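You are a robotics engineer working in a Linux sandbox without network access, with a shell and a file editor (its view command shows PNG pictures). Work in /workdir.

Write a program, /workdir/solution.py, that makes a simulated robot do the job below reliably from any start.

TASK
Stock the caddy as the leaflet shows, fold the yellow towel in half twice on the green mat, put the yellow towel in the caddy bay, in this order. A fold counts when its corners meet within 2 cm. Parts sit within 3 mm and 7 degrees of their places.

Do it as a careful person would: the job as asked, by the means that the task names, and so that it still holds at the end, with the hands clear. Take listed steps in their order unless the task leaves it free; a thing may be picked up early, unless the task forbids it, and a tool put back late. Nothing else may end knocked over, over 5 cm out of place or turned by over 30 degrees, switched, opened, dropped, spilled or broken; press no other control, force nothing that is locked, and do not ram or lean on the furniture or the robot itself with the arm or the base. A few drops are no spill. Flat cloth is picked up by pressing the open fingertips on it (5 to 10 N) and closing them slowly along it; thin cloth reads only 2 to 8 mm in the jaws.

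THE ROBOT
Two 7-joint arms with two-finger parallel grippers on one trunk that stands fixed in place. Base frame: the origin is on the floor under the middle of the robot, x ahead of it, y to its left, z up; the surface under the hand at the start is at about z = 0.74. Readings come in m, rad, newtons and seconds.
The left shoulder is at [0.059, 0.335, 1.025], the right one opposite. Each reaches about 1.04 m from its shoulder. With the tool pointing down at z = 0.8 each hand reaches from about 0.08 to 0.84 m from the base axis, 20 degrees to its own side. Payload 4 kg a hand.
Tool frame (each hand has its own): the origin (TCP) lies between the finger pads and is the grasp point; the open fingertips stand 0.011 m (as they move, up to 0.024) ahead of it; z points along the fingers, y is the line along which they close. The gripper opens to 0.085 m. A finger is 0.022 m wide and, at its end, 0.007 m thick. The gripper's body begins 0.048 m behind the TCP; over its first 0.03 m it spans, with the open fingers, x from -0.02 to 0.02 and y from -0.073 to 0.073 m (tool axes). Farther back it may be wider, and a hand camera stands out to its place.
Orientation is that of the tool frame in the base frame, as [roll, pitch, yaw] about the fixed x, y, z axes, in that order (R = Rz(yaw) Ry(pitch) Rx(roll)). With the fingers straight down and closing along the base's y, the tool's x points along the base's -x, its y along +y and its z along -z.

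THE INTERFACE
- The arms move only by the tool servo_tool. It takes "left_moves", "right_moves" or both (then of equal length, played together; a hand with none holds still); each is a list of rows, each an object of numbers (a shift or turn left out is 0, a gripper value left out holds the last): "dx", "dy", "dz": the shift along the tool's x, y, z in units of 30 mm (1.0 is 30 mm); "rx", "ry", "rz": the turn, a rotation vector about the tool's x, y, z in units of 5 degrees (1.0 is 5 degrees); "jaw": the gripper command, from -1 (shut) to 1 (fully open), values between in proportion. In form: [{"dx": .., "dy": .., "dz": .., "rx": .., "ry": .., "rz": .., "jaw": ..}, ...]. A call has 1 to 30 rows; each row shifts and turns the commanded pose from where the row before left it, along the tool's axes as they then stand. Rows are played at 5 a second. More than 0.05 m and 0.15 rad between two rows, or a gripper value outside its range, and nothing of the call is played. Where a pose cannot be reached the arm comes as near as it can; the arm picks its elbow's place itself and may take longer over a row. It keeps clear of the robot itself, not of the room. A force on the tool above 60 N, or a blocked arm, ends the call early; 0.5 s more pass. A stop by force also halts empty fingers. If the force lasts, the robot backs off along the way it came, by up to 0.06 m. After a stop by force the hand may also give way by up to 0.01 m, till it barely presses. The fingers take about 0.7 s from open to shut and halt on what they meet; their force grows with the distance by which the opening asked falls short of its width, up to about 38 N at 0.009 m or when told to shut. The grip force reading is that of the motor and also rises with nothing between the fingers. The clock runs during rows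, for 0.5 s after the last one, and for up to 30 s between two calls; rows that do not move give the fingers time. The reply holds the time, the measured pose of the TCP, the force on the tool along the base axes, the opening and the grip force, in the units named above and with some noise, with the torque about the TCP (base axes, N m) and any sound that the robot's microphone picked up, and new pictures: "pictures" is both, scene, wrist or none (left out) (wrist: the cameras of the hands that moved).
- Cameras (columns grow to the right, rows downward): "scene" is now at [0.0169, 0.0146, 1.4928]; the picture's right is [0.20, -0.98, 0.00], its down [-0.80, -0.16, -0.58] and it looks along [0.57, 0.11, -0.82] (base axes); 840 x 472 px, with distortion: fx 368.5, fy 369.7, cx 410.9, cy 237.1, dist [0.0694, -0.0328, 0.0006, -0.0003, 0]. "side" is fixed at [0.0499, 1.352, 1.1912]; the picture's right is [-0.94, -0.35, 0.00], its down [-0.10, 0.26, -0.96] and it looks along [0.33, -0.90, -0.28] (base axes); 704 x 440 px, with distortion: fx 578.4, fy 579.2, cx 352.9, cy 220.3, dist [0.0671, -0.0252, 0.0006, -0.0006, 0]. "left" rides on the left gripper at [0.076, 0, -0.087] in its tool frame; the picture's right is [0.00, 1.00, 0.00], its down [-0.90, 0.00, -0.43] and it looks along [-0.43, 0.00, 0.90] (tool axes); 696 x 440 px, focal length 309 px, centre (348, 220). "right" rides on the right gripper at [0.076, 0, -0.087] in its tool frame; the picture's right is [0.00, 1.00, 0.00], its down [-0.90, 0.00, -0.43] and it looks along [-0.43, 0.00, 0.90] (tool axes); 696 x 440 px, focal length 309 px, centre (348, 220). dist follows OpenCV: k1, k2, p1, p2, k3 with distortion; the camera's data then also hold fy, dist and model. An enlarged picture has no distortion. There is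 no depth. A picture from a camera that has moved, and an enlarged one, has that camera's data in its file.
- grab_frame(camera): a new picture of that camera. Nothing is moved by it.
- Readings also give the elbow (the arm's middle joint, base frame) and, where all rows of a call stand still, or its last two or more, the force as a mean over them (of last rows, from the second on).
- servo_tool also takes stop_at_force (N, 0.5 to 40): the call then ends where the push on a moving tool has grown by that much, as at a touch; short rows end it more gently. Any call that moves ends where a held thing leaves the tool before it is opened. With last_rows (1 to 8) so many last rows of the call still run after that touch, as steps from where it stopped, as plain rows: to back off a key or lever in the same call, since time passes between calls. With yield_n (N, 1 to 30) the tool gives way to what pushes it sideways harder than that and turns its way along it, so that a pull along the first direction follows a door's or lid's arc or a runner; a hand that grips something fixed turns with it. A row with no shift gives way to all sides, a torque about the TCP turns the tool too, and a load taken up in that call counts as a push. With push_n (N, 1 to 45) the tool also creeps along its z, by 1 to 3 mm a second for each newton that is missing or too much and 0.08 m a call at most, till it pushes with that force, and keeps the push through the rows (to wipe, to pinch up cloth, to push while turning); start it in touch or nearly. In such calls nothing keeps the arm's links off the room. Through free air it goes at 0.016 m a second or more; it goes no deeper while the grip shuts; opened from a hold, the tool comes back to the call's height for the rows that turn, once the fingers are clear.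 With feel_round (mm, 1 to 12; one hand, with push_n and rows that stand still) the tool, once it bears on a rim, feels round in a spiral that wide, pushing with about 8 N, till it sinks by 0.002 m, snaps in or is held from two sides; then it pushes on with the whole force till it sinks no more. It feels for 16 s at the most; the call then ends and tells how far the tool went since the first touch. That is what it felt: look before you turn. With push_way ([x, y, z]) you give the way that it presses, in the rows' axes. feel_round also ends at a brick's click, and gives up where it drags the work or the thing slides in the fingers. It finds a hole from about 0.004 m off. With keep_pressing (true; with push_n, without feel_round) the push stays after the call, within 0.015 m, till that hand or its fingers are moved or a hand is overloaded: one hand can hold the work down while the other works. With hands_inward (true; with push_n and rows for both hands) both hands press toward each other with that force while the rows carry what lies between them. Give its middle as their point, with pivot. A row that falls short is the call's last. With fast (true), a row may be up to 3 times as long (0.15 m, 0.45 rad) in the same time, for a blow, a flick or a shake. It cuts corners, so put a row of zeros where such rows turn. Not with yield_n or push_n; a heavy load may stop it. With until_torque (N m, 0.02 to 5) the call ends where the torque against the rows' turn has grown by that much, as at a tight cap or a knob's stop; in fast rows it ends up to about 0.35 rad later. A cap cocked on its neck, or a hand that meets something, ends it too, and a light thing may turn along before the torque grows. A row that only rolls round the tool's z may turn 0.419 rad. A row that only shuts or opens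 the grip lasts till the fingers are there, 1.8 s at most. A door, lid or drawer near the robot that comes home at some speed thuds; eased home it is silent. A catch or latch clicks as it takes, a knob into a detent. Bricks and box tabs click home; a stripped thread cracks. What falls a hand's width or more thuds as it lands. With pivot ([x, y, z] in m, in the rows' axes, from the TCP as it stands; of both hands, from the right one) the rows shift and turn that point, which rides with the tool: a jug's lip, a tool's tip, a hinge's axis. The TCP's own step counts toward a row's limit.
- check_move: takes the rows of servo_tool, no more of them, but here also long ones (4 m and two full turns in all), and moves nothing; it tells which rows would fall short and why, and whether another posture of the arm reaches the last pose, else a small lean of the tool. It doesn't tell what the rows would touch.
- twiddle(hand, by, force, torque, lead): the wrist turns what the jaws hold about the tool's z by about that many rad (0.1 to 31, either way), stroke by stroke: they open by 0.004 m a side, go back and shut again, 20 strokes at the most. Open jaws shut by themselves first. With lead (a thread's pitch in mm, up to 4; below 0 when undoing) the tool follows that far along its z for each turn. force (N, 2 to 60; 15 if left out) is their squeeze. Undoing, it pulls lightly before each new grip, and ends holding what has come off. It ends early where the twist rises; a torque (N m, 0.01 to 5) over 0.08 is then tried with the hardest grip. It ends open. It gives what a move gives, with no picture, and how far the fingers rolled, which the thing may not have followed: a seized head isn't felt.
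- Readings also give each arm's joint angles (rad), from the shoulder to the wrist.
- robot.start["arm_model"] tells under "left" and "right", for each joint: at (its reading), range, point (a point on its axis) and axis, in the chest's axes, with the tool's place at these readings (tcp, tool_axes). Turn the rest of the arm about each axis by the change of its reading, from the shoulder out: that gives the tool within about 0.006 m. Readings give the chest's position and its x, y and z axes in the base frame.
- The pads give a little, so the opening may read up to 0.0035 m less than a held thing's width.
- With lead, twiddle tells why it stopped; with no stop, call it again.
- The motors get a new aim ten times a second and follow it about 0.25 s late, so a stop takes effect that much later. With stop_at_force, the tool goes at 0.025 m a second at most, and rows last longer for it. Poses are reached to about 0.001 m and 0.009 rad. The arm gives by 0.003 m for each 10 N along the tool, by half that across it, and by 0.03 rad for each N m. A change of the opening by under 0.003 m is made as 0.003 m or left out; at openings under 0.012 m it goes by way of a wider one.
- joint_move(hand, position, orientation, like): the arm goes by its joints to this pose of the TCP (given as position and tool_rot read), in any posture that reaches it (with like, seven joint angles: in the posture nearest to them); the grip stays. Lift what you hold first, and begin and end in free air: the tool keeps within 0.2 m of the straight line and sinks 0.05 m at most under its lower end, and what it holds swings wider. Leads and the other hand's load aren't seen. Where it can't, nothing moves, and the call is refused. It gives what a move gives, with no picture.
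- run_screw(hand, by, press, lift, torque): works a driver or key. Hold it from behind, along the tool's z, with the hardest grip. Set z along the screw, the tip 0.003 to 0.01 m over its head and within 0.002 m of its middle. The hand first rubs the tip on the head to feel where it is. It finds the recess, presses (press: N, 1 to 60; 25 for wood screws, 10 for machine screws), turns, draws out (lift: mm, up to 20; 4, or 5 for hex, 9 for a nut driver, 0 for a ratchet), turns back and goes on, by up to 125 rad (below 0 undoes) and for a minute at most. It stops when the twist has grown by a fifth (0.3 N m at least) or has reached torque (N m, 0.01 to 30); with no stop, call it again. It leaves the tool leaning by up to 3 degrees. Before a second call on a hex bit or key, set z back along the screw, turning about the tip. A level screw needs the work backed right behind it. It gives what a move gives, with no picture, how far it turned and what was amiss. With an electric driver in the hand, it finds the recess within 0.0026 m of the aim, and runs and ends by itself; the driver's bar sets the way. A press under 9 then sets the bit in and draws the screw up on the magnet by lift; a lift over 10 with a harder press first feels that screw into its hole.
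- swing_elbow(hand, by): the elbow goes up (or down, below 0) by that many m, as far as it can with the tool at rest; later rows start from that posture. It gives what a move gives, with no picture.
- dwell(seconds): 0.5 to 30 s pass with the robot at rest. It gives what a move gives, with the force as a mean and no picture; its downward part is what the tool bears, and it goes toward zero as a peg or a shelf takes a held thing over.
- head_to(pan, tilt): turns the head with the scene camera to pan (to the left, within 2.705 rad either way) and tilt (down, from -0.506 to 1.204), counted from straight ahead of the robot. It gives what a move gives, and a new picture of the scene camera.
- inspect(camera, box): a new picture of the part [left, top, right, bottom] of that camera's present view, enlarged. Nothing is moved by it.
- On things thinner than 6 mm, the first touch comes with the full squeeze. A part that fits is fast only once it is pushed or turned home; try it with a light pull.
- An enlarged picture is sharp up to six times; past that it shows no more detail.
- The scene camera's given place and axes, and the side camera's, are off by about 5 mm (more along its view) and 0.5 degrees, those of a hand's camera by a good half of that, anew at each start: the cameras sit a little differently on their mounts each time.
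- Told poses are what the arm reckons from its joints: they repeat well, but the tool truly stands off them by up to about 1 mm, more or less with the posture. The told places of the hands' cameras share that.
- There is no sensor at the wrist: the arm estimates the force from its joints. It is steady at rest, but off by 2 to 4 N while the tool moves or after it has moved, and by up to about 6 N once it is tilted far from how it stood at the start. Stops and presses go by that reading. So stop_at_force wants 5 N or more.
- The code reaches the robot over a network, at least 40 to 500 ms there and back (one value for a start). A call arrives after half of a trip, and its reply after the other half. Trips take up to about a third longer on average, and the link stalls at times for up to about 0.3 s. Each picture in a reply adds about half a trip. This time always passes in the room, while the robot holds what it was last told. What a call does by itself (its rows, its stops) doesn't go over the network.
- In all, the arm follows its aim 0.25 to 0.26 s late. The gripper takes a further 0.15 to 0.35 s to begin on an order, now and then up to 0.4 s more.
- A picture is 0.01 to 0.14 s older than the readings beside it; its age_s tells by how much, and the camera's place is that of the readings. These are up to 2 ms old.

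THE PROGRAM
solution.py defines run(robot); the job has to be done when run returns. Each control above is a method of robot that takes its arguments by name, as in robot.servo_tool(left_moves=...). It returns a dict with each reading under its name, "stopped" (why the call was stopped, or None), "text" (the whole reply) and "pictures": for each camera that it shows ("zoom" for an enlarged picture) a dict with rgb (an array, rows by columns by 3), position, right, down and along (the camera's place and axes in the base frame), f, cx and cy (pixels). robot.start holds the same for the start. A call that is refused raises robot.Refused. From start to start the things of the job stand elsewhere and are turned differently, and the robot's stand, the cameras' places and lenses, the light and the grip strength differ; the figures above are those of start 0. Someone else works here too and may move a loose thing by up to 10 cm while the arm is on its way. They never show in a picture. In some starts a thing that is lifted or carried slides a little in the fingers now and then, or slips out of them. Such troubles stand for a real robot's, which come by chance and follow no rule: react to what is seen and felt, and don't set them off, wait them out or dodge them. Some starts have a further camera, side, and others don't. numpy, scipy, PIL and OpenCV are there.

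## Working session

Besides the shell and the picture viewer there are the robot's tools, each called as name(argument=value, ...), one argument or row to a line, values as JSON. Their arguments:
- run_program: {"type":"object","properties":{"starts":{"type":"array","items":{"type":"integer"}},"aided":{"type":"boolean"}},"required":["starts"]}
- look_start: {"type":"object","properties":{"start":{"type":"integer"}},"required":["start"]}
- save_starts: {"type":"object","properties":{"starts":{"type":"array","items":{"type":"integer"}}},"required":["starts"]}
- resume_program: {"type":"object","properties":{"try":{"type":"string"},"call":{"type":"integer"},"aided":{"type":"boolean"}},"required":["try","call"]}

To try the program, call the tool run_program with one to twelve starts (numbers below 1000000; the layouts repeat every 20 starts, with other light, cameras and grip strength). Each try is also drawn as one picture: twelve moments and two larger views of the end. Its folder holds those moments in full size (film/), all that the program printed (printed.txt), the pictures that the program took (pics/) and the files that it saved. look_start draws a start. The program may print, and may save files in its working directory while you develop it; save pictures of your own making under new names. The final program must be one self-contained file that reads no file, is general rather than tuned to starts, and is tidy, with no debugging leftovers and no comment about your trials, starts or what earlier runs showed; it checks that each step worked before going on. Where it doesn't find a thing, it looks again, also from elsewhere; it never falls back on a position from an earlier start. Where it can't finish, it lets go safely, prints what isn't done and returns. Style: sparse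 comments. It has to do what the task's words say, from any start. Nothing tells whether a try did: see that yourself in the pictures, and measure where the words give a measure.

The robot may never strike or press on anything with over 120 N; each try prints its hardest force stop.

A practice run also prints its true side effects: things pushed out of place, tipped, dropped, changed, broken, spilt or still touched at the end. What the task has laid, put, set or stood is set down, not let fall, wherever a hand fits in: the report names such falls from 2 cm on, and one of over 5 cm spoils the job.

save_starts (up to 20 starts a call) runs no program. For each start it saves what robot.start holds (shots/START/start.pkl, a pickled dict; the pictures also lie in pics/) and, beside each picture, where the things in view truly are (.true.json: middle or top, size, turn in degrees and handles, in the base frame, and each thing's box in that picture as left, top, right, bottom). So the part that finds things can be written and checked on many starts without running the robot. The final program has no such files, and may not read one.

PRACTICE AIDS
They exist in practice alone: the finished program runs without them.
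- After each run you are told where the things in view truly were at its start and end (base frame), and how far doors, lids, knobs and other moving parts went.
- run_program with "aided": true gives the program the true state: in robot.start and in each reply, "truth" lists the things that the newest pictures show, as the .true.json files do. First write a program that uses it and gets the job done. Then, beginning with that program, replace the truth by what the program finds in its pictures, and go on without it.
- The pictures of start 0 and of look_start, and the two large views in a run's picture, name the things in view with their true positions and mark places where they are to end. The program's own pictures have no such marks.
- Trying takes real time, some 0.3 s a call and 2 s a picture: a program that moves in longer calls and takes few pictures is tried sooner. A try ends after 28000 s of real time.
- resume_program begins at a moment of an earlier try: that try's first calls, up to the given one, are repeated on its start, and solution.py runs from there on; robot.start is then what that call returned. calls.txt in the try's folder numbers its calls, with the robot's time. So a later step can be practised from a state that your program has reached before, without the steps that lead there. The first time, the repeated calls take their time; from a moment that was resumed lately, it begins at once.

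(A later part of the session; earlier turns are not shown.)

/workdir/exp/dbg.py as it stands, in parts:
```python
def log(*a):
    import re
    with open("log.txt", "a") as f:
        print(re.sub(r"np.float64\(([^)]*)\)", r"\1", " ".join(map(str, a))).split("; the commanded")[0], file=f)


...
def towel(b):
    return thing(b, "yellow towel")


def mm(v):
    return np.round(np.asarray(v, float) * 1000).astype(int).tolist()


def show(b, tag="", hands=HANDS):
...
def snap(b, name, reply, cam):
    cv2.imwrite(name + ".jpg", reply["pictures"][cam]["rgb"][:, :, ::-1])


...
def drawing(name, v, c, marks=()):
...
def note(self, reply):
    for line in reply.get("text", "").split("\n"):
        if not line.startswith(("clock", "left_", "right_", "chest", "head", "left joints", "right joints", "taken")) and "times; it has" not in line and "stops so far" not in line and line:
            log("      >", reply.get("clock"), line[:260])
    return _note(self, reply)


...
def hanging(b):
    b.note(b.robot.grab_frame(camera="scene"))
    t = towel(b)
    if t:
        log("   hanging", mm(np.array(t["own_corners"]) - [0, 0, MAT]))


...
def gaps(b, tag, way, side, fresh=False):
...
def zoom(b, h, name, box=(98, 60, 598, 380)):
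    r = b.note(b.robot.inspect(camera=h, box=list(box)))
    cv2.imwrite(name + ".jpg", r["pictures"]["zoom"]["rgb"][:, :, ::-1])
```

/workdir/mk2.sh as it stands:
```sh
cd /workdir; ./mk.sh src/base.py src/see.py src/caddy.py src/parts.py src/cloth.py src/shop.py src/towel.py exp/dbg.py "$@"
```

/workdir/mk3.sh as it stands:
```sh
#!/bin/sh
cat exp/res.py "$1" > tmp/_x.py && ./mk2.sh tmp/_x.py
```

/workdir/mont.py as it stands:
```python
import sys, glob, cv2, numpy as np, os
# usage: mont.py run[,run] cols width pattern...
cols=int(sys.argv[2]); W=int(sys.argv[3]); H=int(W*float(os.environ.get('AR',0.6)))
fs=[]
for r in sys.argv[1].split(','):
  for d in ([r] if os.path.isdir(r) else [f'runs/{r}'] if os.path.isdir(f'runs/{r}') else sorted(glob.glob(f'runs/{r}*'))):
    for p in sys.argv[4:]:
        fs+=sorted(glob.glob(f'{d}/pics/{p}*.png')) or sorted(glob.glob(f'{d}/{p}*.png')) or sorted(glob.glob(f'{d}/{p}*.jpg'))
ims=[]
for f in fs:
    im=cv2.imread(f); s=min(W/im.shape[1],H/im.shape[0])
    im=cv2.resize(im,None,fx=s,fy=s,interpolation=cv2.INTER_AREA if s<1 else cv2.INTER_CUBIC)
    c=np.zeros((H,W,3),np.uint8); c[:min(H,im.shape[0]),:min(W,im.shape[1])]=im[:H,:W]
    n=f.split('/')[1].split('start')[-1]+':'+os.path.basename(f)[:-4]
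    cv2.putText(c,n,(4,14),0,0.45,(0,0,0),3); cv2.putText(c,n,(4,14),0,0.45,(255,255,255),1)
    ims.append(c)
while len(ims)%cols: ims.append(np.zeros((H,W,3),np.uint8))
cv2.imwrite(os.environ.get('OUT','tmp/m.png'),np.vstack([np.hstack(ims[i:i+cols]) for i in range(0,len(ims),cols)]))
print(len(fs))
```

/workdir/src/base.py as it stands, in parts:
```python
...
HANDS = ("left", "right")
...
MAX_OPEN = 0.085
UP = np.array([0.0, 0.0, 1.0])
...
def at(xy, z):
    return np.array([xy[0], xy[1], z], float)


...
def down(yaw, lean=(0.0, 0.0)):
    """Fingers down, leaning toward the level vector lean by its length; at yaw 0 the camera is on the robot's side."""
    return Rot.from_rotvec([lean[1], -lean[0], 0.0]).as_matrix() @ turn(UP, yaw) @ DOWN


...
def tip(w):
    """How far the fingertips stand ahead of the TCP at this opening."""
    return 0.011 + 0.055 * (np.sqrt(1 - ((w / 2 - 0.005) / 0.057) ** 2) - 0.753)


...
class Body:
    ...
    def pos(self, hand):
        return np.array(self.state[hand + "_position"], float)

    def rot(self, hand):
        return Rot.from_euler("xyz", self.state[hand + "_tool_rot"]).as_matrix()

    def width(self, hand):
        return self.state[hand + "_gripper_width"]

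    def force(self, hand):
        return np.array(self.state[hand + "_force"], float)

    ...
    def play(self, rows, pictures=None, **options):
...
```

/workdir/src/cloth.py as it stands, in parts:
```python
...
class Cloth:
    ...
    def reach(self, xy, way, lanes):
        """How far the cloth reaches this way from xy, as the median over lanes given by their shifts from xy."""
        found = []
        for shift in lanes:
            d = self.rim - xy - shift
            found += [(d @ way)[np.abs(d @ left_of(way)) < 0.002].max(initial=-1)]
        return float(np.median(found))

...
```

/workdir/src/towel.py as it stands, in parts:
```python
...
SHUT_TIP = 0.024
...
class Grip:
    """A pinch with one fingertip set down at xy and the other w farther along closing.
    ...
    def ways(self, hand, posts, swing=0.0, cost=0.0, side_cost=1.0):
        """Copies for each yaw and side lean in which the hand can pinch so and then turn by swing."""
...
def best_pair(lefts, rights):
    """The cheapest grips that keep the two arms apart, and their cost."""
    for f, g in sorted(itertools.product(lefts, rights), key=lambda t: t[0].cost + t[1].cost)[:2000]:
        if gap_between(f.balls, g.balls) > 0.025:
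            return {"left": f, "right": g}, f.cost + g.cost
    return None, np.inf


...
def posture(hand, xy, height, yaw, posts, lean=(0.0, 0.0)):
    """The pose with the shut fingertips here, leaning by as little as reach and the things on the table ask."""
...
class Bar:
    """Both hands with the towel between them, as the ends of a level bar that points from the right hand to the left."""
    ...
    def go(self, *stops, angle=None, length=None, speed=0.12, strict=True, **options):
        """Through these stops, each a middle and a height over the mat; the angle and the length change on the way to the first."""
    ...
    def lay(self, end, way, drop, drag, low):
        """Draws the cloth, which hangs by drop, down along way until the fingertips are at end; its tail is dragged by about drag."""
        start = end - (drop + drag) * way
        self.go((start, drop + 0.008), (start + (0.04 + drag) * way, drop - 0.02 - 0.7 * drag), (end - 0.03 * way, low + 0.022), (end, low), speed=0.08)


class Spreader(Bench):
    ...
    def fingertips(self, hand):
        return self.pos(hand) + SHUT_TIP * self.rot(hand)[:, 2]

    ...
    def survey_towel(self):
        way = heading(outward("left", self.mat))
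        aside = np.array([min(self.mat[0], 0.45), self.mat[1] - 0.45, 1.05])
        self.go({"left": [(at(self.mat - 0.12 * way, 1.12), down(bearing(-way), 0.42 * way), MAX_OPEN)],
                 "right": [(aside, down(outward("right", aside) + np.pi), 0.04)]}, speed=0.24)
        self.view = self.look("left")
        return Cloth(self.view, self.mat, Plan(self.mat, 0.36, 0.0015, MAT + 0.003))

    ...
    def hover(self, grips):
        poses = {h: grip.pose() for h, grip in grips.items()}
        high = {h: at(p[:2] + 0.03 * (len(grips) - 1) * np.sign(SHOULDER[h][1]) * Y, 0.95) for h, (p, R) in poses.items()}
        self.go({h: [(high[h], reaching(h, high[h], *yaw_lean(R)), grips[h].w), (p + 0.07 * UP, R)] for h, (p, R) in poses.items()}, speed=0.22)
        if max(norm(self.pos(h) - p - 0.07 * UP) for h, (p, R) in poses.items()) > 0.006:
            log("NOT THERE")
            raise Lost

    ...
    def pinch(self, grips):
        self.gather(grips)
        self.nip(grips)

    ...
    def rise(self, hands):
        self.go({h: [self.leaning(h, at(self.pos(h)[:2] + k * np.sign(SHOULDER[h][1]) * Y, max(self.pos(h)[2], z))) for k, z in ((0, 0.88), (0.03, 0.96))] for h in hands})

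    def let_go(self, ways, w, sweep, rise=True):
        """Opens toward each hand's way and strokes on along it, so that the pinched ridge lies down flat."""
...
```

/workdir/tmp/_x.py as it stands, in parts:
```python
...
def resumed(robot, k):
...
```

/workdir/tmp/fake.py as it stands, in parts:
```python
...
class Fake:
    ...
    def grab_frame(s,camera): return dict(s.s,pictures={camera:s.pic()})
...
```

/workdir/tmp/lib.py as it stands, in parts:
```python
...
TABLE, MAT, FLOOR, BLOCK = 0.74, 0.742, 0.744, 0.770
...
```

```bash
cd /workdir; cat runs/033_start10/log.txt | cut -c1-260; AR=0.7 python3 mont.py 033_start10 3 520 'it02' 'it99' 'z'
```

```text
=== 0 370.9 folds 0 area 0.99 box [300, 325] short [6, 7, 5, 1] stray 7 0.96 [[324, 134, 743], [346, 427, 747], [666, 403, 747], [641, 133, 747]]
   centre left moved [5, -1] edge 318
   centre right moved [9, 0] edge 312
   aims {'left': [(-159, -280), (-161, 14), (160, 17), (157, -254)], 'right': [(-162, -25), (-165, 269), (156, 271), (154, 0)]} [(-1.65, 0.0), (-1.65, 0.0)]
   down [2.7, 1.8] [5.1, 3.8] [0.0, 0.0]
   pinched [0.0023, 0.0023]
   hanging [[301, 316, 30], [583, 396, 27], [592, 383, 28], [311, 304, 29]]
   gaps fold1 [((2, 1), [-4, -6, 8]), ((3, 0), [-1, -5, 1])]
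   dragged [(3.5, 3.2), (2.8, 3.0)]
   gaps rolled [((2, 1), [6, -5, 6]), ((3, 0), [9, -5, 1])]
=== 1 409.2 folds 1 area 0.53 box [169, 305] short [6, 9, 1, 1] stray 6 0.51 [[314, 266, 744], [602, 335, 751], [605, 342, 745], [317, 276, 743]]
   centre left moved [0, -26] edge 303
   centre right moved [-1, 2] edge 302
   aims {'left': [(-152, -17), (144, -18), (149, -12), (-147, -8)], 'right': [(-151, 141), (145, 140), (150, 146), (-145, 150)]} [(-1.33, 0.0), (1.81, 0.1)]
   down [2.2, 2.2] [4.8, 5.2] [0.0, 0.1]
   pinched [0.0036, 0.002]
   hanging [[559, 271, 30], [586, 266, 33], [575, 270, 24], [566, 275, 26]]
   gaps fold2 max 12 [(0, [0, 0, 1]), (2, [-10, 0, 3]), (3, [-7, 1, 3]), (1, [-4, -3, 12])]
=== 2 443.7 folds 2 area 0.28 box [162, 170] short [5, 5, 12, 10] stray 9 0.25 [[523, 282, 743], [527, 279, 754], [533, 282, 745], [530, 283, 745]]
   down [4.5, 5.4] [4.7, 1.9] [0.05, -0.2]
   pinched [0.0049, 0.0029]
   gaps bay max 23 [(0, [0, 0, 3]), (3, [-10, 0, 5]), (2, [-12, -11, 6]), (1, [-10, -17, 14])]
   gaps end max 23 [(0, [0, 0, 3]), (3, [10, 0, 5]), (2, [12, -11, 6]), (1, [10, -17, 14])]
5
```

View /workdir/tmp/m.png

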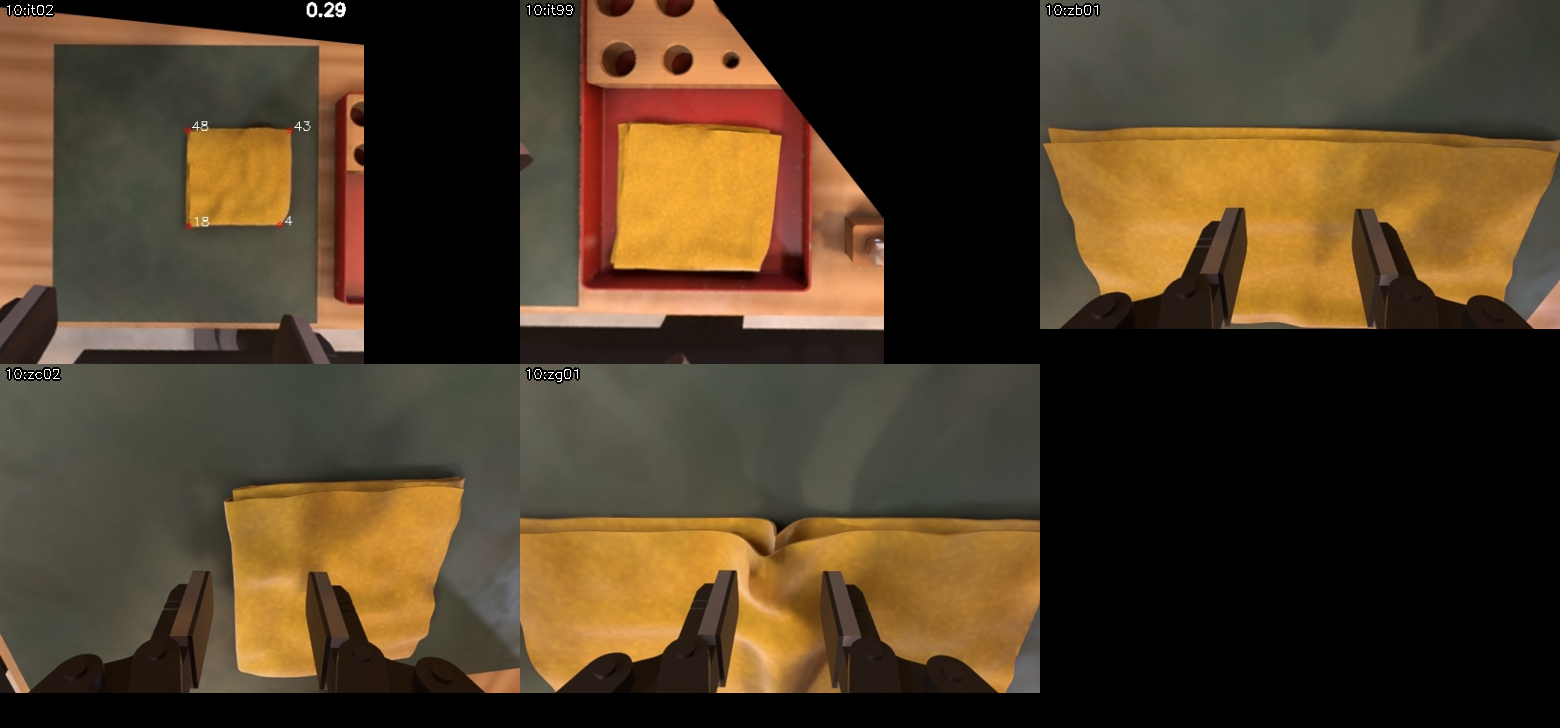

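```bash
cd /workdir && sed -n '205,240p' runs/033_start10/calls.txt | tr '\n' ';' | cut -c1-1500; cat > exp/v3.py <<'EOF'


def side_look(b, name, xy):
    target = at(xy, MAT + 0.005)
    R = down(-np.pi / 2, -0.9 * Y)
    p = target - R @ [0.035, 0, 0.09]
    b.go({"left": [(at(p, 0.9), R, 0.085), (p,)]})
    zoom(b, "left", name, (148, 90, 548, 330))
    b.rise(["left"])


def run(robot):
    b = resumed(robot, 10)
    b.jaw = {h: -1.0 for h in HANDS}
    bar = Bar(b)
    end, drop = bar.middle, 0.135
    for n, (over, low) in enumerate(((0.0, 0.007), (0.5, 0.009), (0.0, 0.009))):
        bar.go((end, low))
        ridges = {h: b.fingertips(h)[:2] for h in HANDS}
        poses = {h: (b.pos(h), b.rot(h)) for h in HANDS}
        if over:
            path = {}
            for h in HANDS:
                R = Rot.from_rotvec([0, over, 0]).as_matrix() @ b.rot(h)
                path[h] = [(b.fingertips(h) + 0.002 * UP - SHUT_TIP * R[:, 2], R), (None,), (None,), poses[h]]
            b.go(path, spin=0.5)
        gaps(b, "laid %d" % n, -X, Y, True)
        b.let_go({h: -X for h in HANDS}, 0.02, 0.0)
        gaps(b, "free", -X, Y, True)
        cloth = b.survey_towel()
        log("top", towel(b)["top_z"], "edge before ridge", [mm(cloth.reach(ridges[h], -X, np.outer(np.linspace(-0.01, 0.01, 3), Y))) for h in HANDS])
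        side_look(b, "s%d" % n, ridges["left"] + 0.03 * X + 0.02 * Y)
        w, tilt = 0.042, 0.16
        path, close = {}, {}
        for h in HANDS:
            R = Rot.from_rotvec([0, -tilt, 0]).as_matrix() @ poses[h][1]
            across = R[:, 1] * np.sign(R[0, 1])
            heel = at(ridges[h] + 0.003 * X, MAT + 0.0085)
            pose = lambda w: heel - w / 2 * across - tip(w) * R[:, 2]
            path[h] = [(at(pose(w), 0.93), R, w), (pose(w) + 0.03 * UP,), (pose(w),)]
            close[h] = [(pose(v), None, v) for v in (0.036, 0.03, 0.024, 0.018, 0.013)] + [(pose(0.004), None, 0.0)] * 6
        b.go({h: p[:2] for h, p in path.items()})
        b.go({h: p[2:] for h, p in path.items()}, speed=0.05)
        show(b, "down")
        b.go(close)
        show(b, "shut")
        b.go({h: [(b.pos(h) + 0.02 * UP,)] for h in HANDS}, speed=0.06)
        bar = Bar(b)
        bar.go((bar.middle + 0.03 * X, 0.08), (bar.middle + 0.1 * X, drop + 0.02), (end + (drop + 0.008) * X, drop + 0.04), speed=0.1)
        hanging(b)
        bar.lay(end, -X, drop, 0.008, 0.011)
    gaps(b, "laid end", -X, Y, True)
EOF
./mk3.sh exp/v3.py
```

```text
205 409.2 s servo_tool;206 409.2 s grab_frame;207 414.0 s servo_tool;208 414.1 s grab_frame;209 414.2 s inspect;210 414.3 s grab_frame;211 416.1 s servo_tool;212 419.6 s servo_tool;213 421.3 s servo_tool;214 421.4 s inspect;215 422.4 s servo_tool;216 425.8 s servo_tool;217 428.7 s servo_tool;218 430.6 s servo_tool;219 430.6 s grab_frame;220 434.9 s servo_tool;221 436.3 s servo_tool;222 438.2 s servo_tool;223 439.8 s servo_tool;224 439.8 s grab_frame;225 443.7 s servo_tool;226 443.8 s grab_frame;227 448.0 s servo_tool;228 448.1 s inspect;229 449.8 s servo_tool;230 452.1 s servo_tool;231 454.9 s servo_tool;232 457.9 s servo_tool;233 464.0 s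 servo_tool;234 468.1 s servo_tool;235 469.5 s servo_tool;236 471.2 s servo_tool;237 472.8 s servo_tool;238 476.2 s servo_tool;239 480.9 s servo_tool;240 481.0 s grab_frame;
```

resume_program(
  try="033_start10",
  call=220,
  aided=true,
)

```text
start 10: the program ran to its end; ended at 539 s after 56 calls; force stops 0; side effects: caddy towel is still touched; picture: runs/034_start10/film.png
truly, at the start (base frame, m): mix oil bottle middle [0.46, -0.238, 0.789], turned -170.0 degrees; mix oil bottle middle [0.539, -0.357, 0.789], turned 48.0 degrees; fuel stabilizer bottle middle [0.474, -0.36, 0.796], turned -10.0 degrees; grease jar middle [0.371, -0.373, 0.769], turned 135.0 degrees; plug socket middle [0.271, -0.398, 0.771], turned -79.0 degrees; long spark plug middle [0.31, -0.232, 0.787], turned 0.0 degrees; long spark plug middle [0.31, -0.28, 0.787], turned 0.0 degrees; tire gauge middle [0.31, -0.328, 0.808], turned 0.0 degrees; yellow towel middle [0.5, 0.298, 0.766], its own corners [[0.487, 0.302, 0.743], [0.51, 0.2, 0.781], [0.452, 0.229, 0.75], [0.556, 0.335, 0.743]], 20% lying open; green mat top [0.45, 0.285, 0.742], turned -90.0 degrees; caddy bay top [0.369, -0.06, 0.744], turned -90.0 degrees; tractor caddy middle [0.425, -0.06, 0.757], turned -90.0 degrees; leaflet middle [0.789, -0.165, 0.873], turned -93.0 degrees
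truly, at the end (base frame, m): mix oil bottle middle [0.46, -0.238, 0.789], turned -170.0 degrees; mix oil bottle middle [0.539, -0.357, 0.789], turned 48.0 degrees; fuel stabilizer bottle middle [0.474, -0.36, 0.796], turned -10.0 degrees; grease jar middle [0.371, -0.373, 0.769], turned 135.0 degrees; plug socket middle [0.271, -0.398, 0.771], turned -79.0 degrees; long spark plug middle [0.31, -0.232, 0.787], turned 0.0 degrees; long spark plug middle [0.31, -0.28, 0.787], turned 0.0 degrees; tire gauge middle [0.31, -0.328, 0.808], turned 0.0 degrees; yellow towel middle [0.475, 0.171, 0.755], its own corners [[0.518, 0.263, 0.743], [0.54, 0.263, 0.743], [0.542, 0.169, 0.743], [0.534, 0.185, 0.744]], 27% lying open; green mat top [0.45, 0.285, 0.742], turned -90.0 degrees; caddy bay top [0.369, -0.06, 0.744], turned -90.0 degrees; tractor caddy middle [0.425, -0.06, 0.757], turned -90.0 degrees; starter pawl box middle [0.35, 0.65, 0.75], turned 7.0 degrees
```

```bash
cd /workdir; cat runs/034_start10/log.txt | cut -c1-200 | grep -v "towel \[\["; AR=0.6 python3 mont.py 034_start10 3 520 's[0-9]'
```

```text
   gaps laid 0 max 14 [(0, [0, 0, 1]), (2, [-12, -1, 3]), (3, [-7, 1, 3]), (1, [-7, -5, 12])]
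   gaps free max 13 [(0, [0, 0, 1]), (2, [-11, -2, 3]), (3, [-7, 1, 3]), (1, [-4, -5, 12])]
top 0.761 edge before ridge [21, 16]
down t 457.1 
    left [382, 268, 769] yaw -89 lean 10 F [-0.1, 0.4, 1.4] w 0.0419 g 0.1
    right [378, 137, 769] yaw 92 lean 10 F [0.3, -1.6, 1.3] w 0.0419 g 0.3
shut t 459.9 
    left [400, 268, 774] yaw -89 lean 10 F [-0.1, -0.2, 0.9] w 0.0023 g 22.8
    right [396, 137, 774] yaw 92 lean 10 F [-0.1, 0.6, 0.4] w 0.002 g 22.9
   hanging [[539, 277, 36], [566, 272, 41], [537, 215, 1], [529, 216, 1]]
   gaps laid 1 max 69 [(0, [0, 0, 1]), (2, [-8, -61, 1]), (3, [0, -57, 1]), (1, [2, 7, 5])]
   gaps free max 70 [(0, [0, 0, 1]), (2, [-10, -63, 1]), (3, [-2, -59, 1]), (1, [2, 6, 5])]
top 0.788 edge before ridge [20, 14]
down t 494.5 
    left [383, 267, 769] yaw -90 lean 10 F [-0.8, -0.5, 0.9] w 0.0419 g 0.1
    right [378, 135, 769] yaw 92 lean 9 F [-0.3, 0.8, 0.8] w 0.0409 g 0.1
shut t 497.3 
    left [402, 267, 775] yaw -90 lean 10 F [-1.1, 0.5, 2.2] w 0.002 g 23.0
    right [396, 136, 774] yaw 92 lean 9 F [0.4, -0.6, 0.4] w 0.002 g 22.7
   hanging [[542, 275, 36], [568, 276, 38], [542, 190, 1], [533, 195, 1]]
   gaps laid 2 max 95 [(0, [0, 0, 1]), (3, [2, -76, 1]), (1, [1, 9, 2]), (2, [-9, -85, 2])]
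   gaps free max 97 [(0, [0, 0, 1]), (3, [-1, -78, 1]), (1, [2, 10, 2]), (2, [-12, -86, 2])]
top 0.776 edge before ridge [19, 11]
down t 528.0 
    left [383, 266, 770] yaw -90 lean 9 F [-0.4, -0.1, 1.2] w 0.0425 g 0.1
    right [378, 136, 769] yaw 92 lean 9 F [1.0, -0.9, 1.0] w 0.0419 g 0.1
shut t 530.8 
    left [402, 266, 775] yaw -90 lean 9 F [-1.8, 0.0, 3.6] w 0.0016 g 22.5
    right [396, 137, 775] yaw 92 lean 9 F [0.4, 0.5, 0.4] w 0.0016 g 23.0
   hanging [[542, 271, 30], [570, 269, 31], [542, 176, 1], [534, 186, 1]]
   gaps laid end max 97 [(0, [0, 0, 1]), (1, [-23, 1, 1]), (2, [-24, -94, 1]), (3, [-16, -78, 2])]
3
```

View /workdir/tmp/m.png

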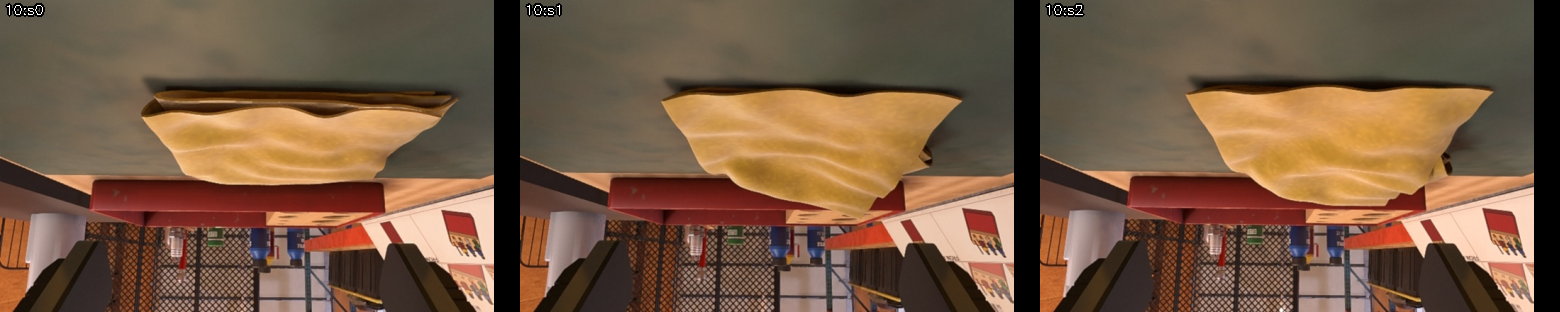

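```bash
cd /workdir && cat > exp/v4.py <<'EOF'


def side_look(b, name, xy):
    target = at(xy, MAT + 0.005)
    R = down(-np.pi / 2, -0.9 * Y)
    p = target - R @ [0.035, 0, 0.09]
    b.go({"left": [(at(p, 0.9), R, 0.085), (p,)]})
    zoom(b, "left", name, (148, 90, 548, 330))
    b.rise(["left"])


def run(robot):
    b = resumed(robot, 10)
    drop, posts = 0.12, b.posts()
    for n, (w, tilt) in enumerate(((0.05, 0.06), (0.05, 0.06), (0.06, 0.05))):
        cloth = b.survey_towel()
        drawing("it%02d" % n, b.view, cloth)
        gaps(b, "before", -X, Y)
        edge = cloth.centre - X * cloth.reach(cloth.centre, -X, np.outer(np.linspace(-0.01, 0.01, 3), Y))
        grip = min(Grip(edge - 0.006 * X, X, w, tilt).ways("left", posts), key=lambda g: g.cost)
        b.hover({"left": grip})
        b.pinch({"left": grip})
        gaps(b, "pinched", -X, Y, True)
        xy = b.fingertips("left")[:2]
        end = np.array([0.42, xy[1]])
        P = lambda xy, z: posture("left", xy, z, grip.yaw, posts)
        b.go({"left": [P(xy + 0.03 * X, 0.08), P(xy + 0.09 * X, drop + 0.02), P(xy + 0.09 * X, drop + 0.07), P(end + (drop + 0.01) * X, drop + 0.07)]}, speed=0.1)
        hanging(b)
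        snap(b, "h%d" % n, b.note(robot.grab_frame(camera="side")), "side")
        start = end + (drop + 0.01) * X
        b.go({"left": [P(start, drop + 0.008), P(start - 0.05 * X, drop - 0.027), P(end + 0.03 * X, 0.035), P(end, 0.013)]}, speed=0.08)
        gaps(b, "laid", -X, Y, True)
        b.let_go({"left": -X}, 0.02, 0.02)
        gaps(b, "free", -X, Y, True)
        side_look(b, "s%d" % n, end + 0.05 * X + 0.08 * Y)
    drawing("it09", b.view, b.survey_towel())
EOF
./mk3.sh exp/v4.py
```

```text
(no output)
```

resume_program(
  try="033_start10",
  call=223,
  aided=true,
)

```text
start 10: the program ran to its end; ended at 554 s after 62 calls; force stops 0; side effects: none; picture: runs/035_start10/film.png
truly, at the start (base frame, m): mix oil bottle middle [0.46, -0.238, 0.789], turned -170.0 degrees; mix oil bottle middle [0.539, -0.357, 0.789], turned 48.0 degrees; fuel stabilizer bottle middle [0.474, -0.36, 0.796], turned -10.0 degrees; grease jar middle [0.371, -0.373, 0.769], turned 135.0 degrees; plug socket middle [0.271, -0.398, 0.771], turned -79.0 degrees; long spark plug middle [0.31, -0.232, 0.787], turned 0.0 degrees; long spark plug middle [0.31, -0.28, 0.787], turned 0.0 degrees; tire gauge middle [0.31, -0.328, 0.808], turned 0.0 degrees; yellow towel middle [0.5, 0.298, 0.766], its own corners [[0.487, 0.302, 0.743], [0.51, 0.2, 0.781], [0.452, 0.229, 0.75], [0.556, 0.335, 0.743]], 20% lying open; green mat top [0.45, 0.285, 0.742], turned -90.0 degrees; caddy bay top [0.369, -0.06, 0.744], turned -90.0 degrees; tractor caddy middle [0.425, -0.06, 0.757], turned -90.0 degrees; leaflet middle [0.789, -0.165, 0.873], turned -93.0 degrees
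truly, at the end (base frame, m): mix oil bottle middle [0.46, -0.238, 0.789], turned -170.0 degrees; mix oil bottle middle [0.539, -0.357, 0.789], turned 48.0 degrees; fuel stabilizer bottle middle [0.474, -0.36, 0.796], turned -10.0 degrees; grease jar middle [0.371, -0.373, 0.769], turned 135.0 degrees; plug socket middle [0.271, -0.398, 0.771], turned -79.0 degrees; long spark plug middle [0.31, -0.232, 0.787], turned 0.0 degrees; long spark plug middle [0.31, -0.28, 0.787], turned 0.0 degrees; tire gauge middle [0.31, -0.328, 0.808], turned 0.0 degrees; yellow towel middle [0.433, 0.204, 0.756], its own corners [[0.517, 0.231, 0.743], [0.487, 0.23, 0.767], [0.5, 0.272, 0.758], [0.493, 0.284, 0.75]], 23% lying open; green mat top [0.45, 0.285, 0.742], turned -90.0 degrees; caddy bay top [0.369, -0.06, 0.744], turned -90.0 degrees; tractor caddy middle [0.425, -0.06, 0.757], turned -90.0 degrees; leaflet middle [0.789, -0.165, 0.873], turned -93.0 degrees
```

```bash
cd /workdir; cat runs/035_start10/log.txt | cut -c1-200 | grep -v "towel \[\["; AR=0.6 python3 mont.py 035_start10 3 520 's[0-9]' 'h[0-9]' 'it0[129]'
```

```text
   gaps before max 12 [(0, [0, 0, 1]), (2, [-10, 0, 3]), (3, [-7, 1, 3]), (1, [-4, -3, 12])]
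   down [3.8] [3.6] [0.0]
   pinched [0.0032]
   gaps pinched max 16 [(0, [0, 0, 1]), (3, [-7, 1, 3]), (2, [-9, 0, 4]), (1, [5, -4, 11])]
   hanging [[517, 267, 53], [598, 253, 89], [589, 259, 68], [534, 271, 50]]
   gaps laid max 39 [(0, [0, 0, 1]), (3, [-20, 8, 4]), (2, [-29, 5, 24]), (1, [-9, 0, 39])]
   gaps free max 29 [(0, [0, 0, 1]), (3, [-20, 2, 10]), (2, [-18, -7, 18]), (1, [2, -6, 27])]
   gaps before max 29 [(0, [0, 0, 1]), (3, [-20, 2, 10]), (2, [-18, -7, 18]), (1, [2, -6, 27])]
   down [4.3] [5.9] [0.0]
   pinched [0.0043]
   gaps pinched max 38 [(0, [0, 0, 1]), (3, [-19, 1, 3]), (2, [-15, -1, 18]), (1, [3, -15, 30])]
   hanging [[542, 248, 61], [583, 229, 94], [567, 249, 72], [559, 245, 57]]
   gaps laid max 42 [(0, [0, 0, 1]), (3, [-9, 16, 11]), (2, [-6, 11, 18]), (1, [8, -13, 36])]
   gaps free max 35 [(0, [0, 0, 1]), (3, [6, 25, 3]), (2, [8, 28, 14]), (1, [22, 6, 28])]
   gaps before max 35 [(0, [0, 0, 1]), (3, [6, 25, 3]), (2, [8, 28, 14]), (1, [22, 6, 28])]
   down [3.7] [8.8] [0.0]
   pinched [0.004]
   gaps pinched max 40 [(0, [0, 0, 1]), (3, [6, 26, 1]), (2, [7, 29, 15]), (1, [17, -3, 27])]
   hanging [[534, 225, 59], [578, 231, 108], [567, 267, 90], [556, 265, 78]]
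   gaps laid max 56 [(0, [0, 0, 1]), (3, [19, 52, 10]), (2, [12, 39, 17]), (1, [21, -1, 24])]
   gaps free max 59 [(0, [0, 0, 1]), (3, [24, 53, 8]), (2, [17, 41, 16]), (1, [30, -1, 25])]
9
```

View /workdir/tmp/m.png

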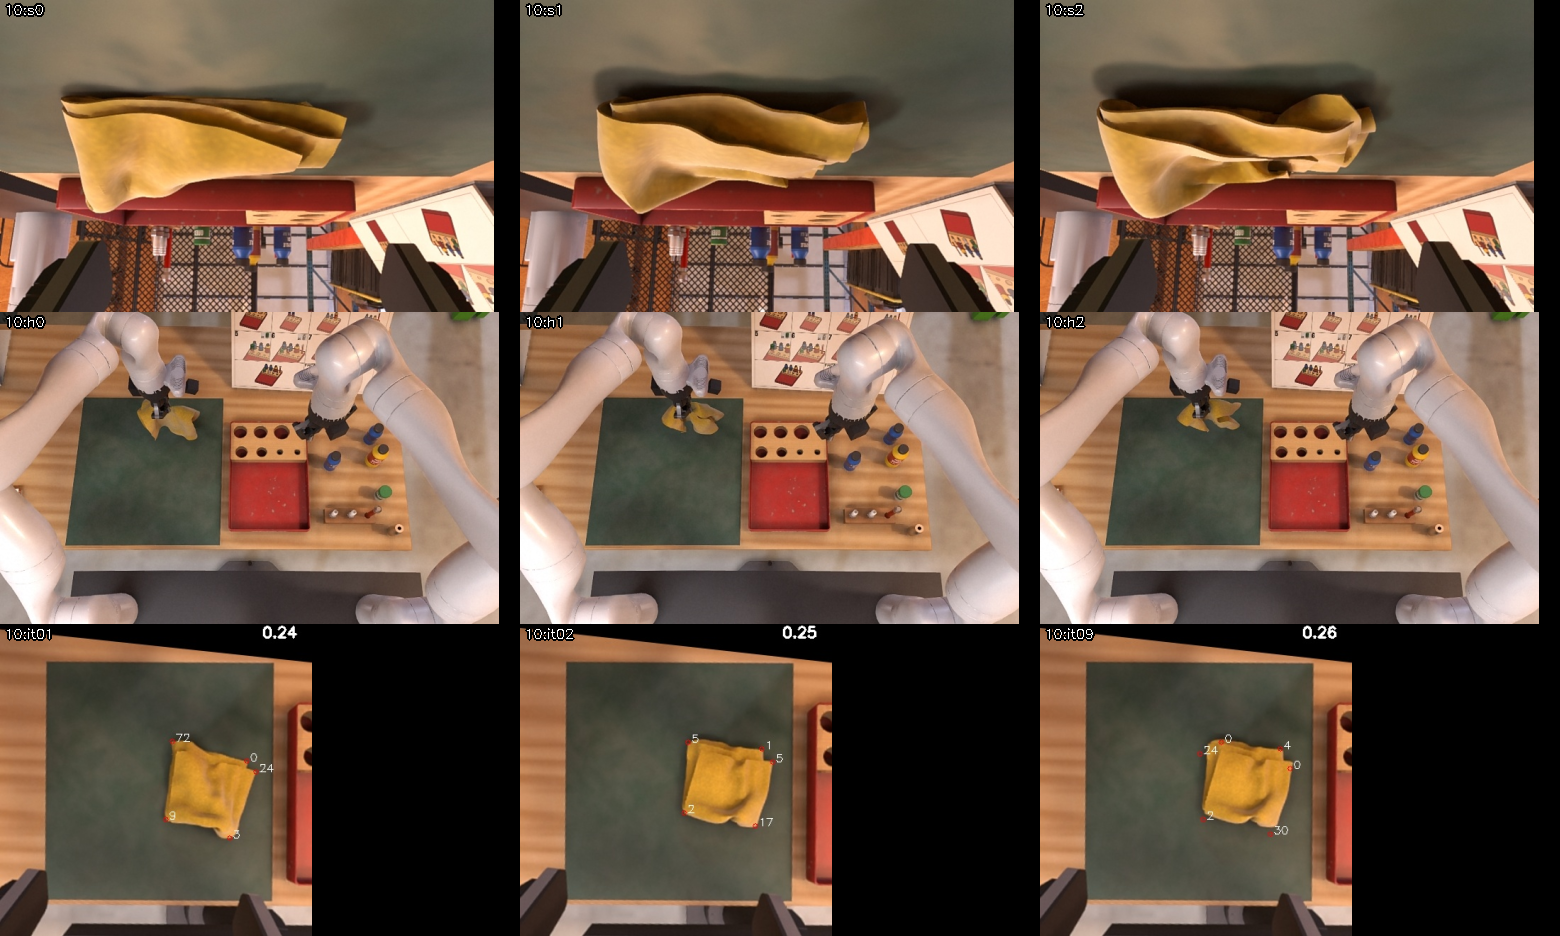

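```bash
cd /workdir && cat > exp/v5.py <<'EOF'


def side_look(b, name, xy):
    target = at(xy, MAT + 0.005)
    R = down(-np.pi / 2, -0.9 * Y)
    p = target - R @ [0.035, 0, 0.09]
    b.go({"left": [(at(p, 0.9), R, 0.085), (p,)]})
    zoom(b, "left", name, (148, 90, 548, 330))
    b.rise(["left"])


def clamp(b, grips):
    poses = {h: grip.pose() for h, grip in grips.items()}
    b.go({h: [(p + 0.03 * UP, R), (p + 0.009 * UP,)] for h, (p, R) in poses.items()}, speed=0.1)
    rows = {}
    for h, grip in grips.items():
        widths = np.linspace(grip.w, 0.014, 8)
        slide = np.sign(poses[h][1][:2, 1] @ grip.closing) * (widths[0] - widths[1]) / 2 / 0.03
        jaws = list(2 * widths / MAX_OPEN - 1)
        rows[h] = [{"jaw": jaws[0]}] * 4 + [{"dy": slide * (i > 0), "jaw": j} for i, j in enumerate(jaws[1:] + jaws[-1:])]
    b.play(rows, push_n=5)
    log("   down", [round(1000 * (b.fingertips(h)[2] - MAT), 1) for h in grips], [round(b.force(h)[2], 1) for h in grips], [grips[h].side for h in grips])
    gaps(b, "gathered", -X, Y, True)
    b.go({h: [(b.pos(h) + 0.003 * UP,), (None,)] + [(b.pos(h) + at(0.004 * grips[h].closing, z / 1000), None, 0.0) for z in (3, 3, 3, 3, 3, 6, 12, 20)] for h in grips})
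    log("   pinched", [b.width(h) for h in grips])
    gaps(b, "pinched", -X, Y, True)


def run(robot):
    b = resumed(robot, 10)
    b.stocked = []
    posts = b.posts()
    for n, w in enumerate(WS):
        cloth = b.survey_towel()
        drawing("it%02d" % n, b.view, cloth)
        gaps(b, "before", -X, Y)
        lanes = np.linspace(-0.01, 0.01, 3)
        front = cloth.centre - X * (cloth.reach(cloth.centre, -X, np.outer(lanes, Y)) - 0.025)
        ways = []
        for h, s, inset in zip(HANDS, (1, -1), (0.02, 0.013)):
            xy = front + s * Y * (cloth.reach(front, s * Y, np.outer(lanes, X)) - inset)
            xy = xy - X * (cloth.reach(xy, -X, np.outer(lanes, Y) * 0.7) + 0.006)
            ways.append([g for g in Grip(xy, X, w, 0.06).ways(h, posts) if abs(g.side) in (0.05, 0.1)])
        grips = best_pair(*ways)[0]
        b.hover(grips)
        clamp(b, grips)
        bar = Bar(b)
        drop = 0.16 - w + 0.012
        end = np.array([0.42, 0.21])
        bar.go((bar.middle + 0.03 * X, 0.08), (bar.middle + 0.09 * X, drop + 0.02), (end + (drop + 0.02) * X, drop + 0.05), angle=np.pi / 2, speed=0.1)
        hanging(b)
        bar.lay(end, -X, drop, 0.02, 0.012)
        gaps(b, "laid", -X, Y, True)
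        b.let_go({h: -X for h in HANDS}, 0.02, 0.0)
        gaps(b, "free", -X, Y, True)
        b.go({"right": [(np.array([0.42, -0.15, 1.05]),)]})
        side_look(b, "s%d" % n, end + 0.05 * X + 0.08 * Y)
    drawing("it09", b.view, b.survey_towel())


WS = (0.044, 0.044, 0.052)
EOF
./mk3.sh exp/v5.py
```

```text
(no output)
```

resume_program(
  try="033_start10",
  call=223,
  aided=true,
)

```text
start 10: the program ran to its end; ended at 552 s after 62 calls; force stops 0; side effects: none; picture: runs/036_start10/film.png
truly, at the start (base frame, m): mix oil bottle middle [0.46, -0.238, 0.789], turned -170.0 degrees; mix oil bottle middle [0.539, -0.357, 0.789], turned 48.0 degrees; fuel stabilizer bottle middle [0.474, -0.36, 0.796], turned -10.0 degrees; grease jar middle [0.371, -0.373, 0.769], turned 135.0 degrees; plug socket middle [0.271, -0.398, 0.771], turned -79.0 degrees; long spark plug middle [0.31, -0.232, 0.787], turned 0.0 degrees; long spark plug middle [0.31, -0.28, 0.787], turned 0.0 degrees; tire gauge middle [0.31, -0.328, 0.808], turned 0.0 degrees; yellow towel middle [0.5, 0.298, 0.766], its own corners [[0.487, 0.302, 0.743], [0.51, 0.2, 0.781], [0.452, 0.229, 0.75], [0.556, 0.335, 0.743]], 20% lying open; green mat top [0.45, 0.285, 0.742], turned -90.0 degrees; caddy bay top [0.369, -0.06, 0.744], turned -90.0 degrees; tractor caddy middle [0.425, -0.06, 0.757], turned -90.0 degrees; leaflet middle [0.789, -0.165, 0.873], turned -93.0 degrees
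truly, at the end (base frame, m): mix oil bottle middle [0.46, -0.238, 0.789], turned -170.0 degrees; mix oil bottle middle [0.539, -0.357, 0.789], turned 48.0 degrees; fuel stabilizer bottle middle [0.474, -0.36, 0.796], turned -10.0 degrees; grease jar middle [0.371, -0.373, 0.769], turned 135.0 degrees; plug socket middle [0.271, -0.398, 0.771], turned -79.0 degrees; long spark plug middle [0.31, -0.232, 0.787], turned 0.0 degrees; long spark plug middle [0.31, -0.28, 0.787], turned 0.0 degrees; tire gauge middle [0.31, -0.328, 0.808], turned 0.0 degrees; yellow towel middle [0.452, 0.217, 0.747], its own corners [[0.53, 0.298, 0.743], [0.508, 0.284, 0.753], [0.528, 0.278, 0.747], [0.527, 0.296, 0.747]], 27% lying open; green mat top [0.45, 0.285, 0.742], turned -90.0 degrees; caddy bay top [0.369, -0.06, 0.744], turned -90.0 degrees; tractor caddy middle [0.425, -0.06, 0.757], turned -90.0 degrees; leaflet middle [0.789, -0.165, 0.873], turned -93.0 degrees
```

```bash
cd /workdir; cat runs/036_start10/log.txt | cut -c1-200 | grep -v "towel \[\["; AR=0.6 python3 mont.py 036_start10 3 520 's[0-9]' 'it0[129]'
```

```text
   gaps before max 12 [(0, [0, 0, 1]), (2, [-10, 0, 3]), (3, [-7, 1, 3]), (1, [-4, -3, 12])]
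   down [4.8, 2.2] [3.9, 5.4] [0.05, 0.05]
   gaps gathered max 14 [(0, [0, 0, 1]), (2, [-12, -3, 3]), (3, [-9, 0, 3]), (1, [-7, -6, 11])]
   pinched [0.0043, 0.0029]
   gaps pinched max 18 [(0, [0, 0, 1]), (3, [-14, -4, 2]), (2, [-17, -7, 3]), (1, [-9, -9, 10])]
   hanging [[567, 281, 43], [586, 272, 60], [577, 269, 44], [574, 282, 40]]
   gaps laid max 15 [(0, [0, 0, 1]), (3, [-7, -1, 3]), (2, [-9, -9, 5]), (1, [5, -5, 10])]
   gaps free max 16 [(0, [0, 0, 1]), (3, [-6, -1, 3]), (2, [-9, -9, 5]), (1, [6, -6, 10])]
   gaps before max 16 [(0, [0, 0, 1]), (3, [-6, -1, 3]), (2, [-9, -9, 5]), (1, [6, -6, 10])]
   down [3.9, 2.7] [5.2, 3.6] [0.05, 0.1]
   gaps gathered max 17 [(0, [0, 0, 1]), (3, [-7, -2, 3]), (2, [-10, -10, 5]), (1, [5, -5, 10])]
   pinched [0.004, 0.0036]
   gaps pinched max 19 [(0, [0, 0, 1]), (3, [-9, -2, 3]), (2, [-9, -8, 4]), (1, [9, -4, 10])]
   hanging [[578, 271, 45], [596, 272, 71], [592, 265, 51], [583, 273, 46]]
   gaps laid max 23 [(0, [0, 0, 1]), (3, [0, 3, 3]), (2, [0, -5, 4]), (1, [21, 1, 10])]
   gaps free max 23 [(0, [0, 0, 1]), (3, [0, 2, 3]), (2, [1, -5, 5]), (1, [21, 0, 11])]
      > 511.1 left hand out of reach, approached as far as the arm can: row 7 (row 7: joint 1, 6 at its end (1 is at the shoulder); short by 0.004 m and 0.035 rad)
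      > 512.1 left hand out of reach, approached as far as the arm can: row 2 (row 2: joint 1, 6 at its end (1 is at the shoulder); short by 0.023 m and 0.0 rad)
   gaps before max 23 [(0, [0, 0, 1]), (3, [0, 2, 3]), (2, [1, -5, 5]), (1, [21, 0, 11])]
   down [4.0, 2.2] [6.4, 5.3] [0.05, 0.05]
   gaps gathered max 22 [(0, [0, 0, 1]), (3, [0, 2, 3]), (2, [2, -7, 4]), (1, [20, -1, 9])]
   pinched [0.0059, 0.0052]
   gaps pinched max 22 [(0, [0, 0, 1]), (3, [0, 4, 3]), (2, [1, -3, 4]), (1, [20, 2, 10])]
   hanging [[571, 294, 49], [579, 282, 82], [573, 276, 55], [573, 293, 51]]
   gaps laid max 27 [(0, [0, 0, 1]), (3, [3, -2, 4]), (2, [2, -19, 5]), (1, [22, -14, 9])]
   gaps free max 28 [(0, [0, 0, 1]), (2, [2, -20, 5]), (3, [3, -2, 5]), (1, [22, -14, 11])]
      > 546.7 left hand out of reach, approached as far as the arm can: row 7 (row 7: joint 1, 6 at its end (1 is at the shoulder); short by 0.004 m and 0.035 rad)
      > 547.8 left hand out of reach, approached as far as the arm can: row 2 (row 2: joint 1, 6 at its end (1 is at the shoulder); short by 0.023 m and 0.0 rad)
6
```

View /workdir/tmp/m.png

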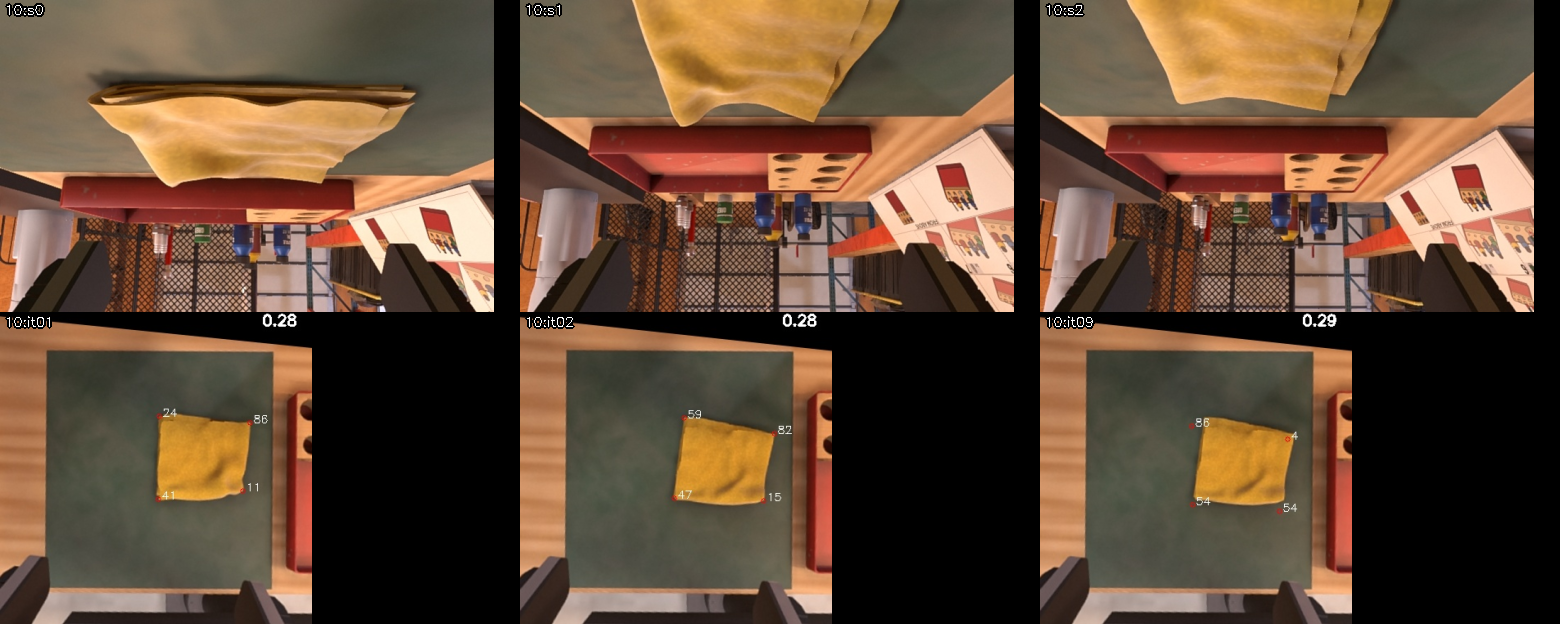

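```bash
cd /workdir && python3 - <<'EOF'
s=open('exp/v5.py').read()
a=s.index('def run(robot):')
s=s[:a]+'''def run(robot):
    b = resumed(robot, 10)
    b.stocked = []
    posts = b.posts()
    for n, w in enumerate(WS):
        cloth = b.survey_towel()
        drawing("it%02d" % n, b.view, cloth)
        gaps(b, "before", -X, Y)
        lanes = np.linspace(-0.01, 0.01, 3)
        front = cloth.centre + X * (cloth.reach(cloth.centre, X, np.outer(lanes, Y)) - 0.025)
        ways = []
        for h, s, inset in zip(HANDS, (1, -1), (0.018, 0.013)):
            xy = front + s * Y * (cloth.reach(front, s * Y, np.outer(lanes, X)) - inset)
            xy = xy + X * (cloth.reach(xy, X, np.outer(lanes, Y) * 0.7) + 0.005)
            ways.append([g for g in Grip(xy, -X, w, 0.1).ways(h, posts) if abs(g.side) in (0.05, 0.1)])
        grips = best_pair(*ways)[0]
        b.hover(grips)
        clamp(b, grips)
        zoom(b, "left", "p%d" % n)
        bar = Bar(b)
        drop = 0.16 - w + 0.012
        end = np.array([0.52, 0.21])
        bar.go((bar.middle - 0.03 * X, 0.08), (bar.middle - 0.09 * X, drop + 0.02), (end - (drop + 0.02) * X, drop + 0.05), angle=np.pi / 2, speed=0.1)
        hanging(b)
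        bar.lay(end, X, drop, 0.02, 0.012)
        gaps(b, "laid", -X, Y, True)
        b.let_go({h: X for h in HANDS}, 0.024, 0.0)
        gaps(b, "free", -X, Y, True)
        b.go({"right": [(np.array([0.42, -0.15, 1.05]),)]})
        side_look(b, "s%d" % n, end - 0.02 * X + 0.08 * Y)
    drawing("it09", b.view, b.survey_towel())


WS = (0.04, 0.04, 0.046)
'''
s=s.replace("R = down(-np.pi / 2, -0.9 * Y)","R = down(-np.pi / 2, -0.7 * Y)")
open('exp/v6.py','w').write(s)
EOF
./mk3.sh exp/v6.py
```

```text
(no output)
```

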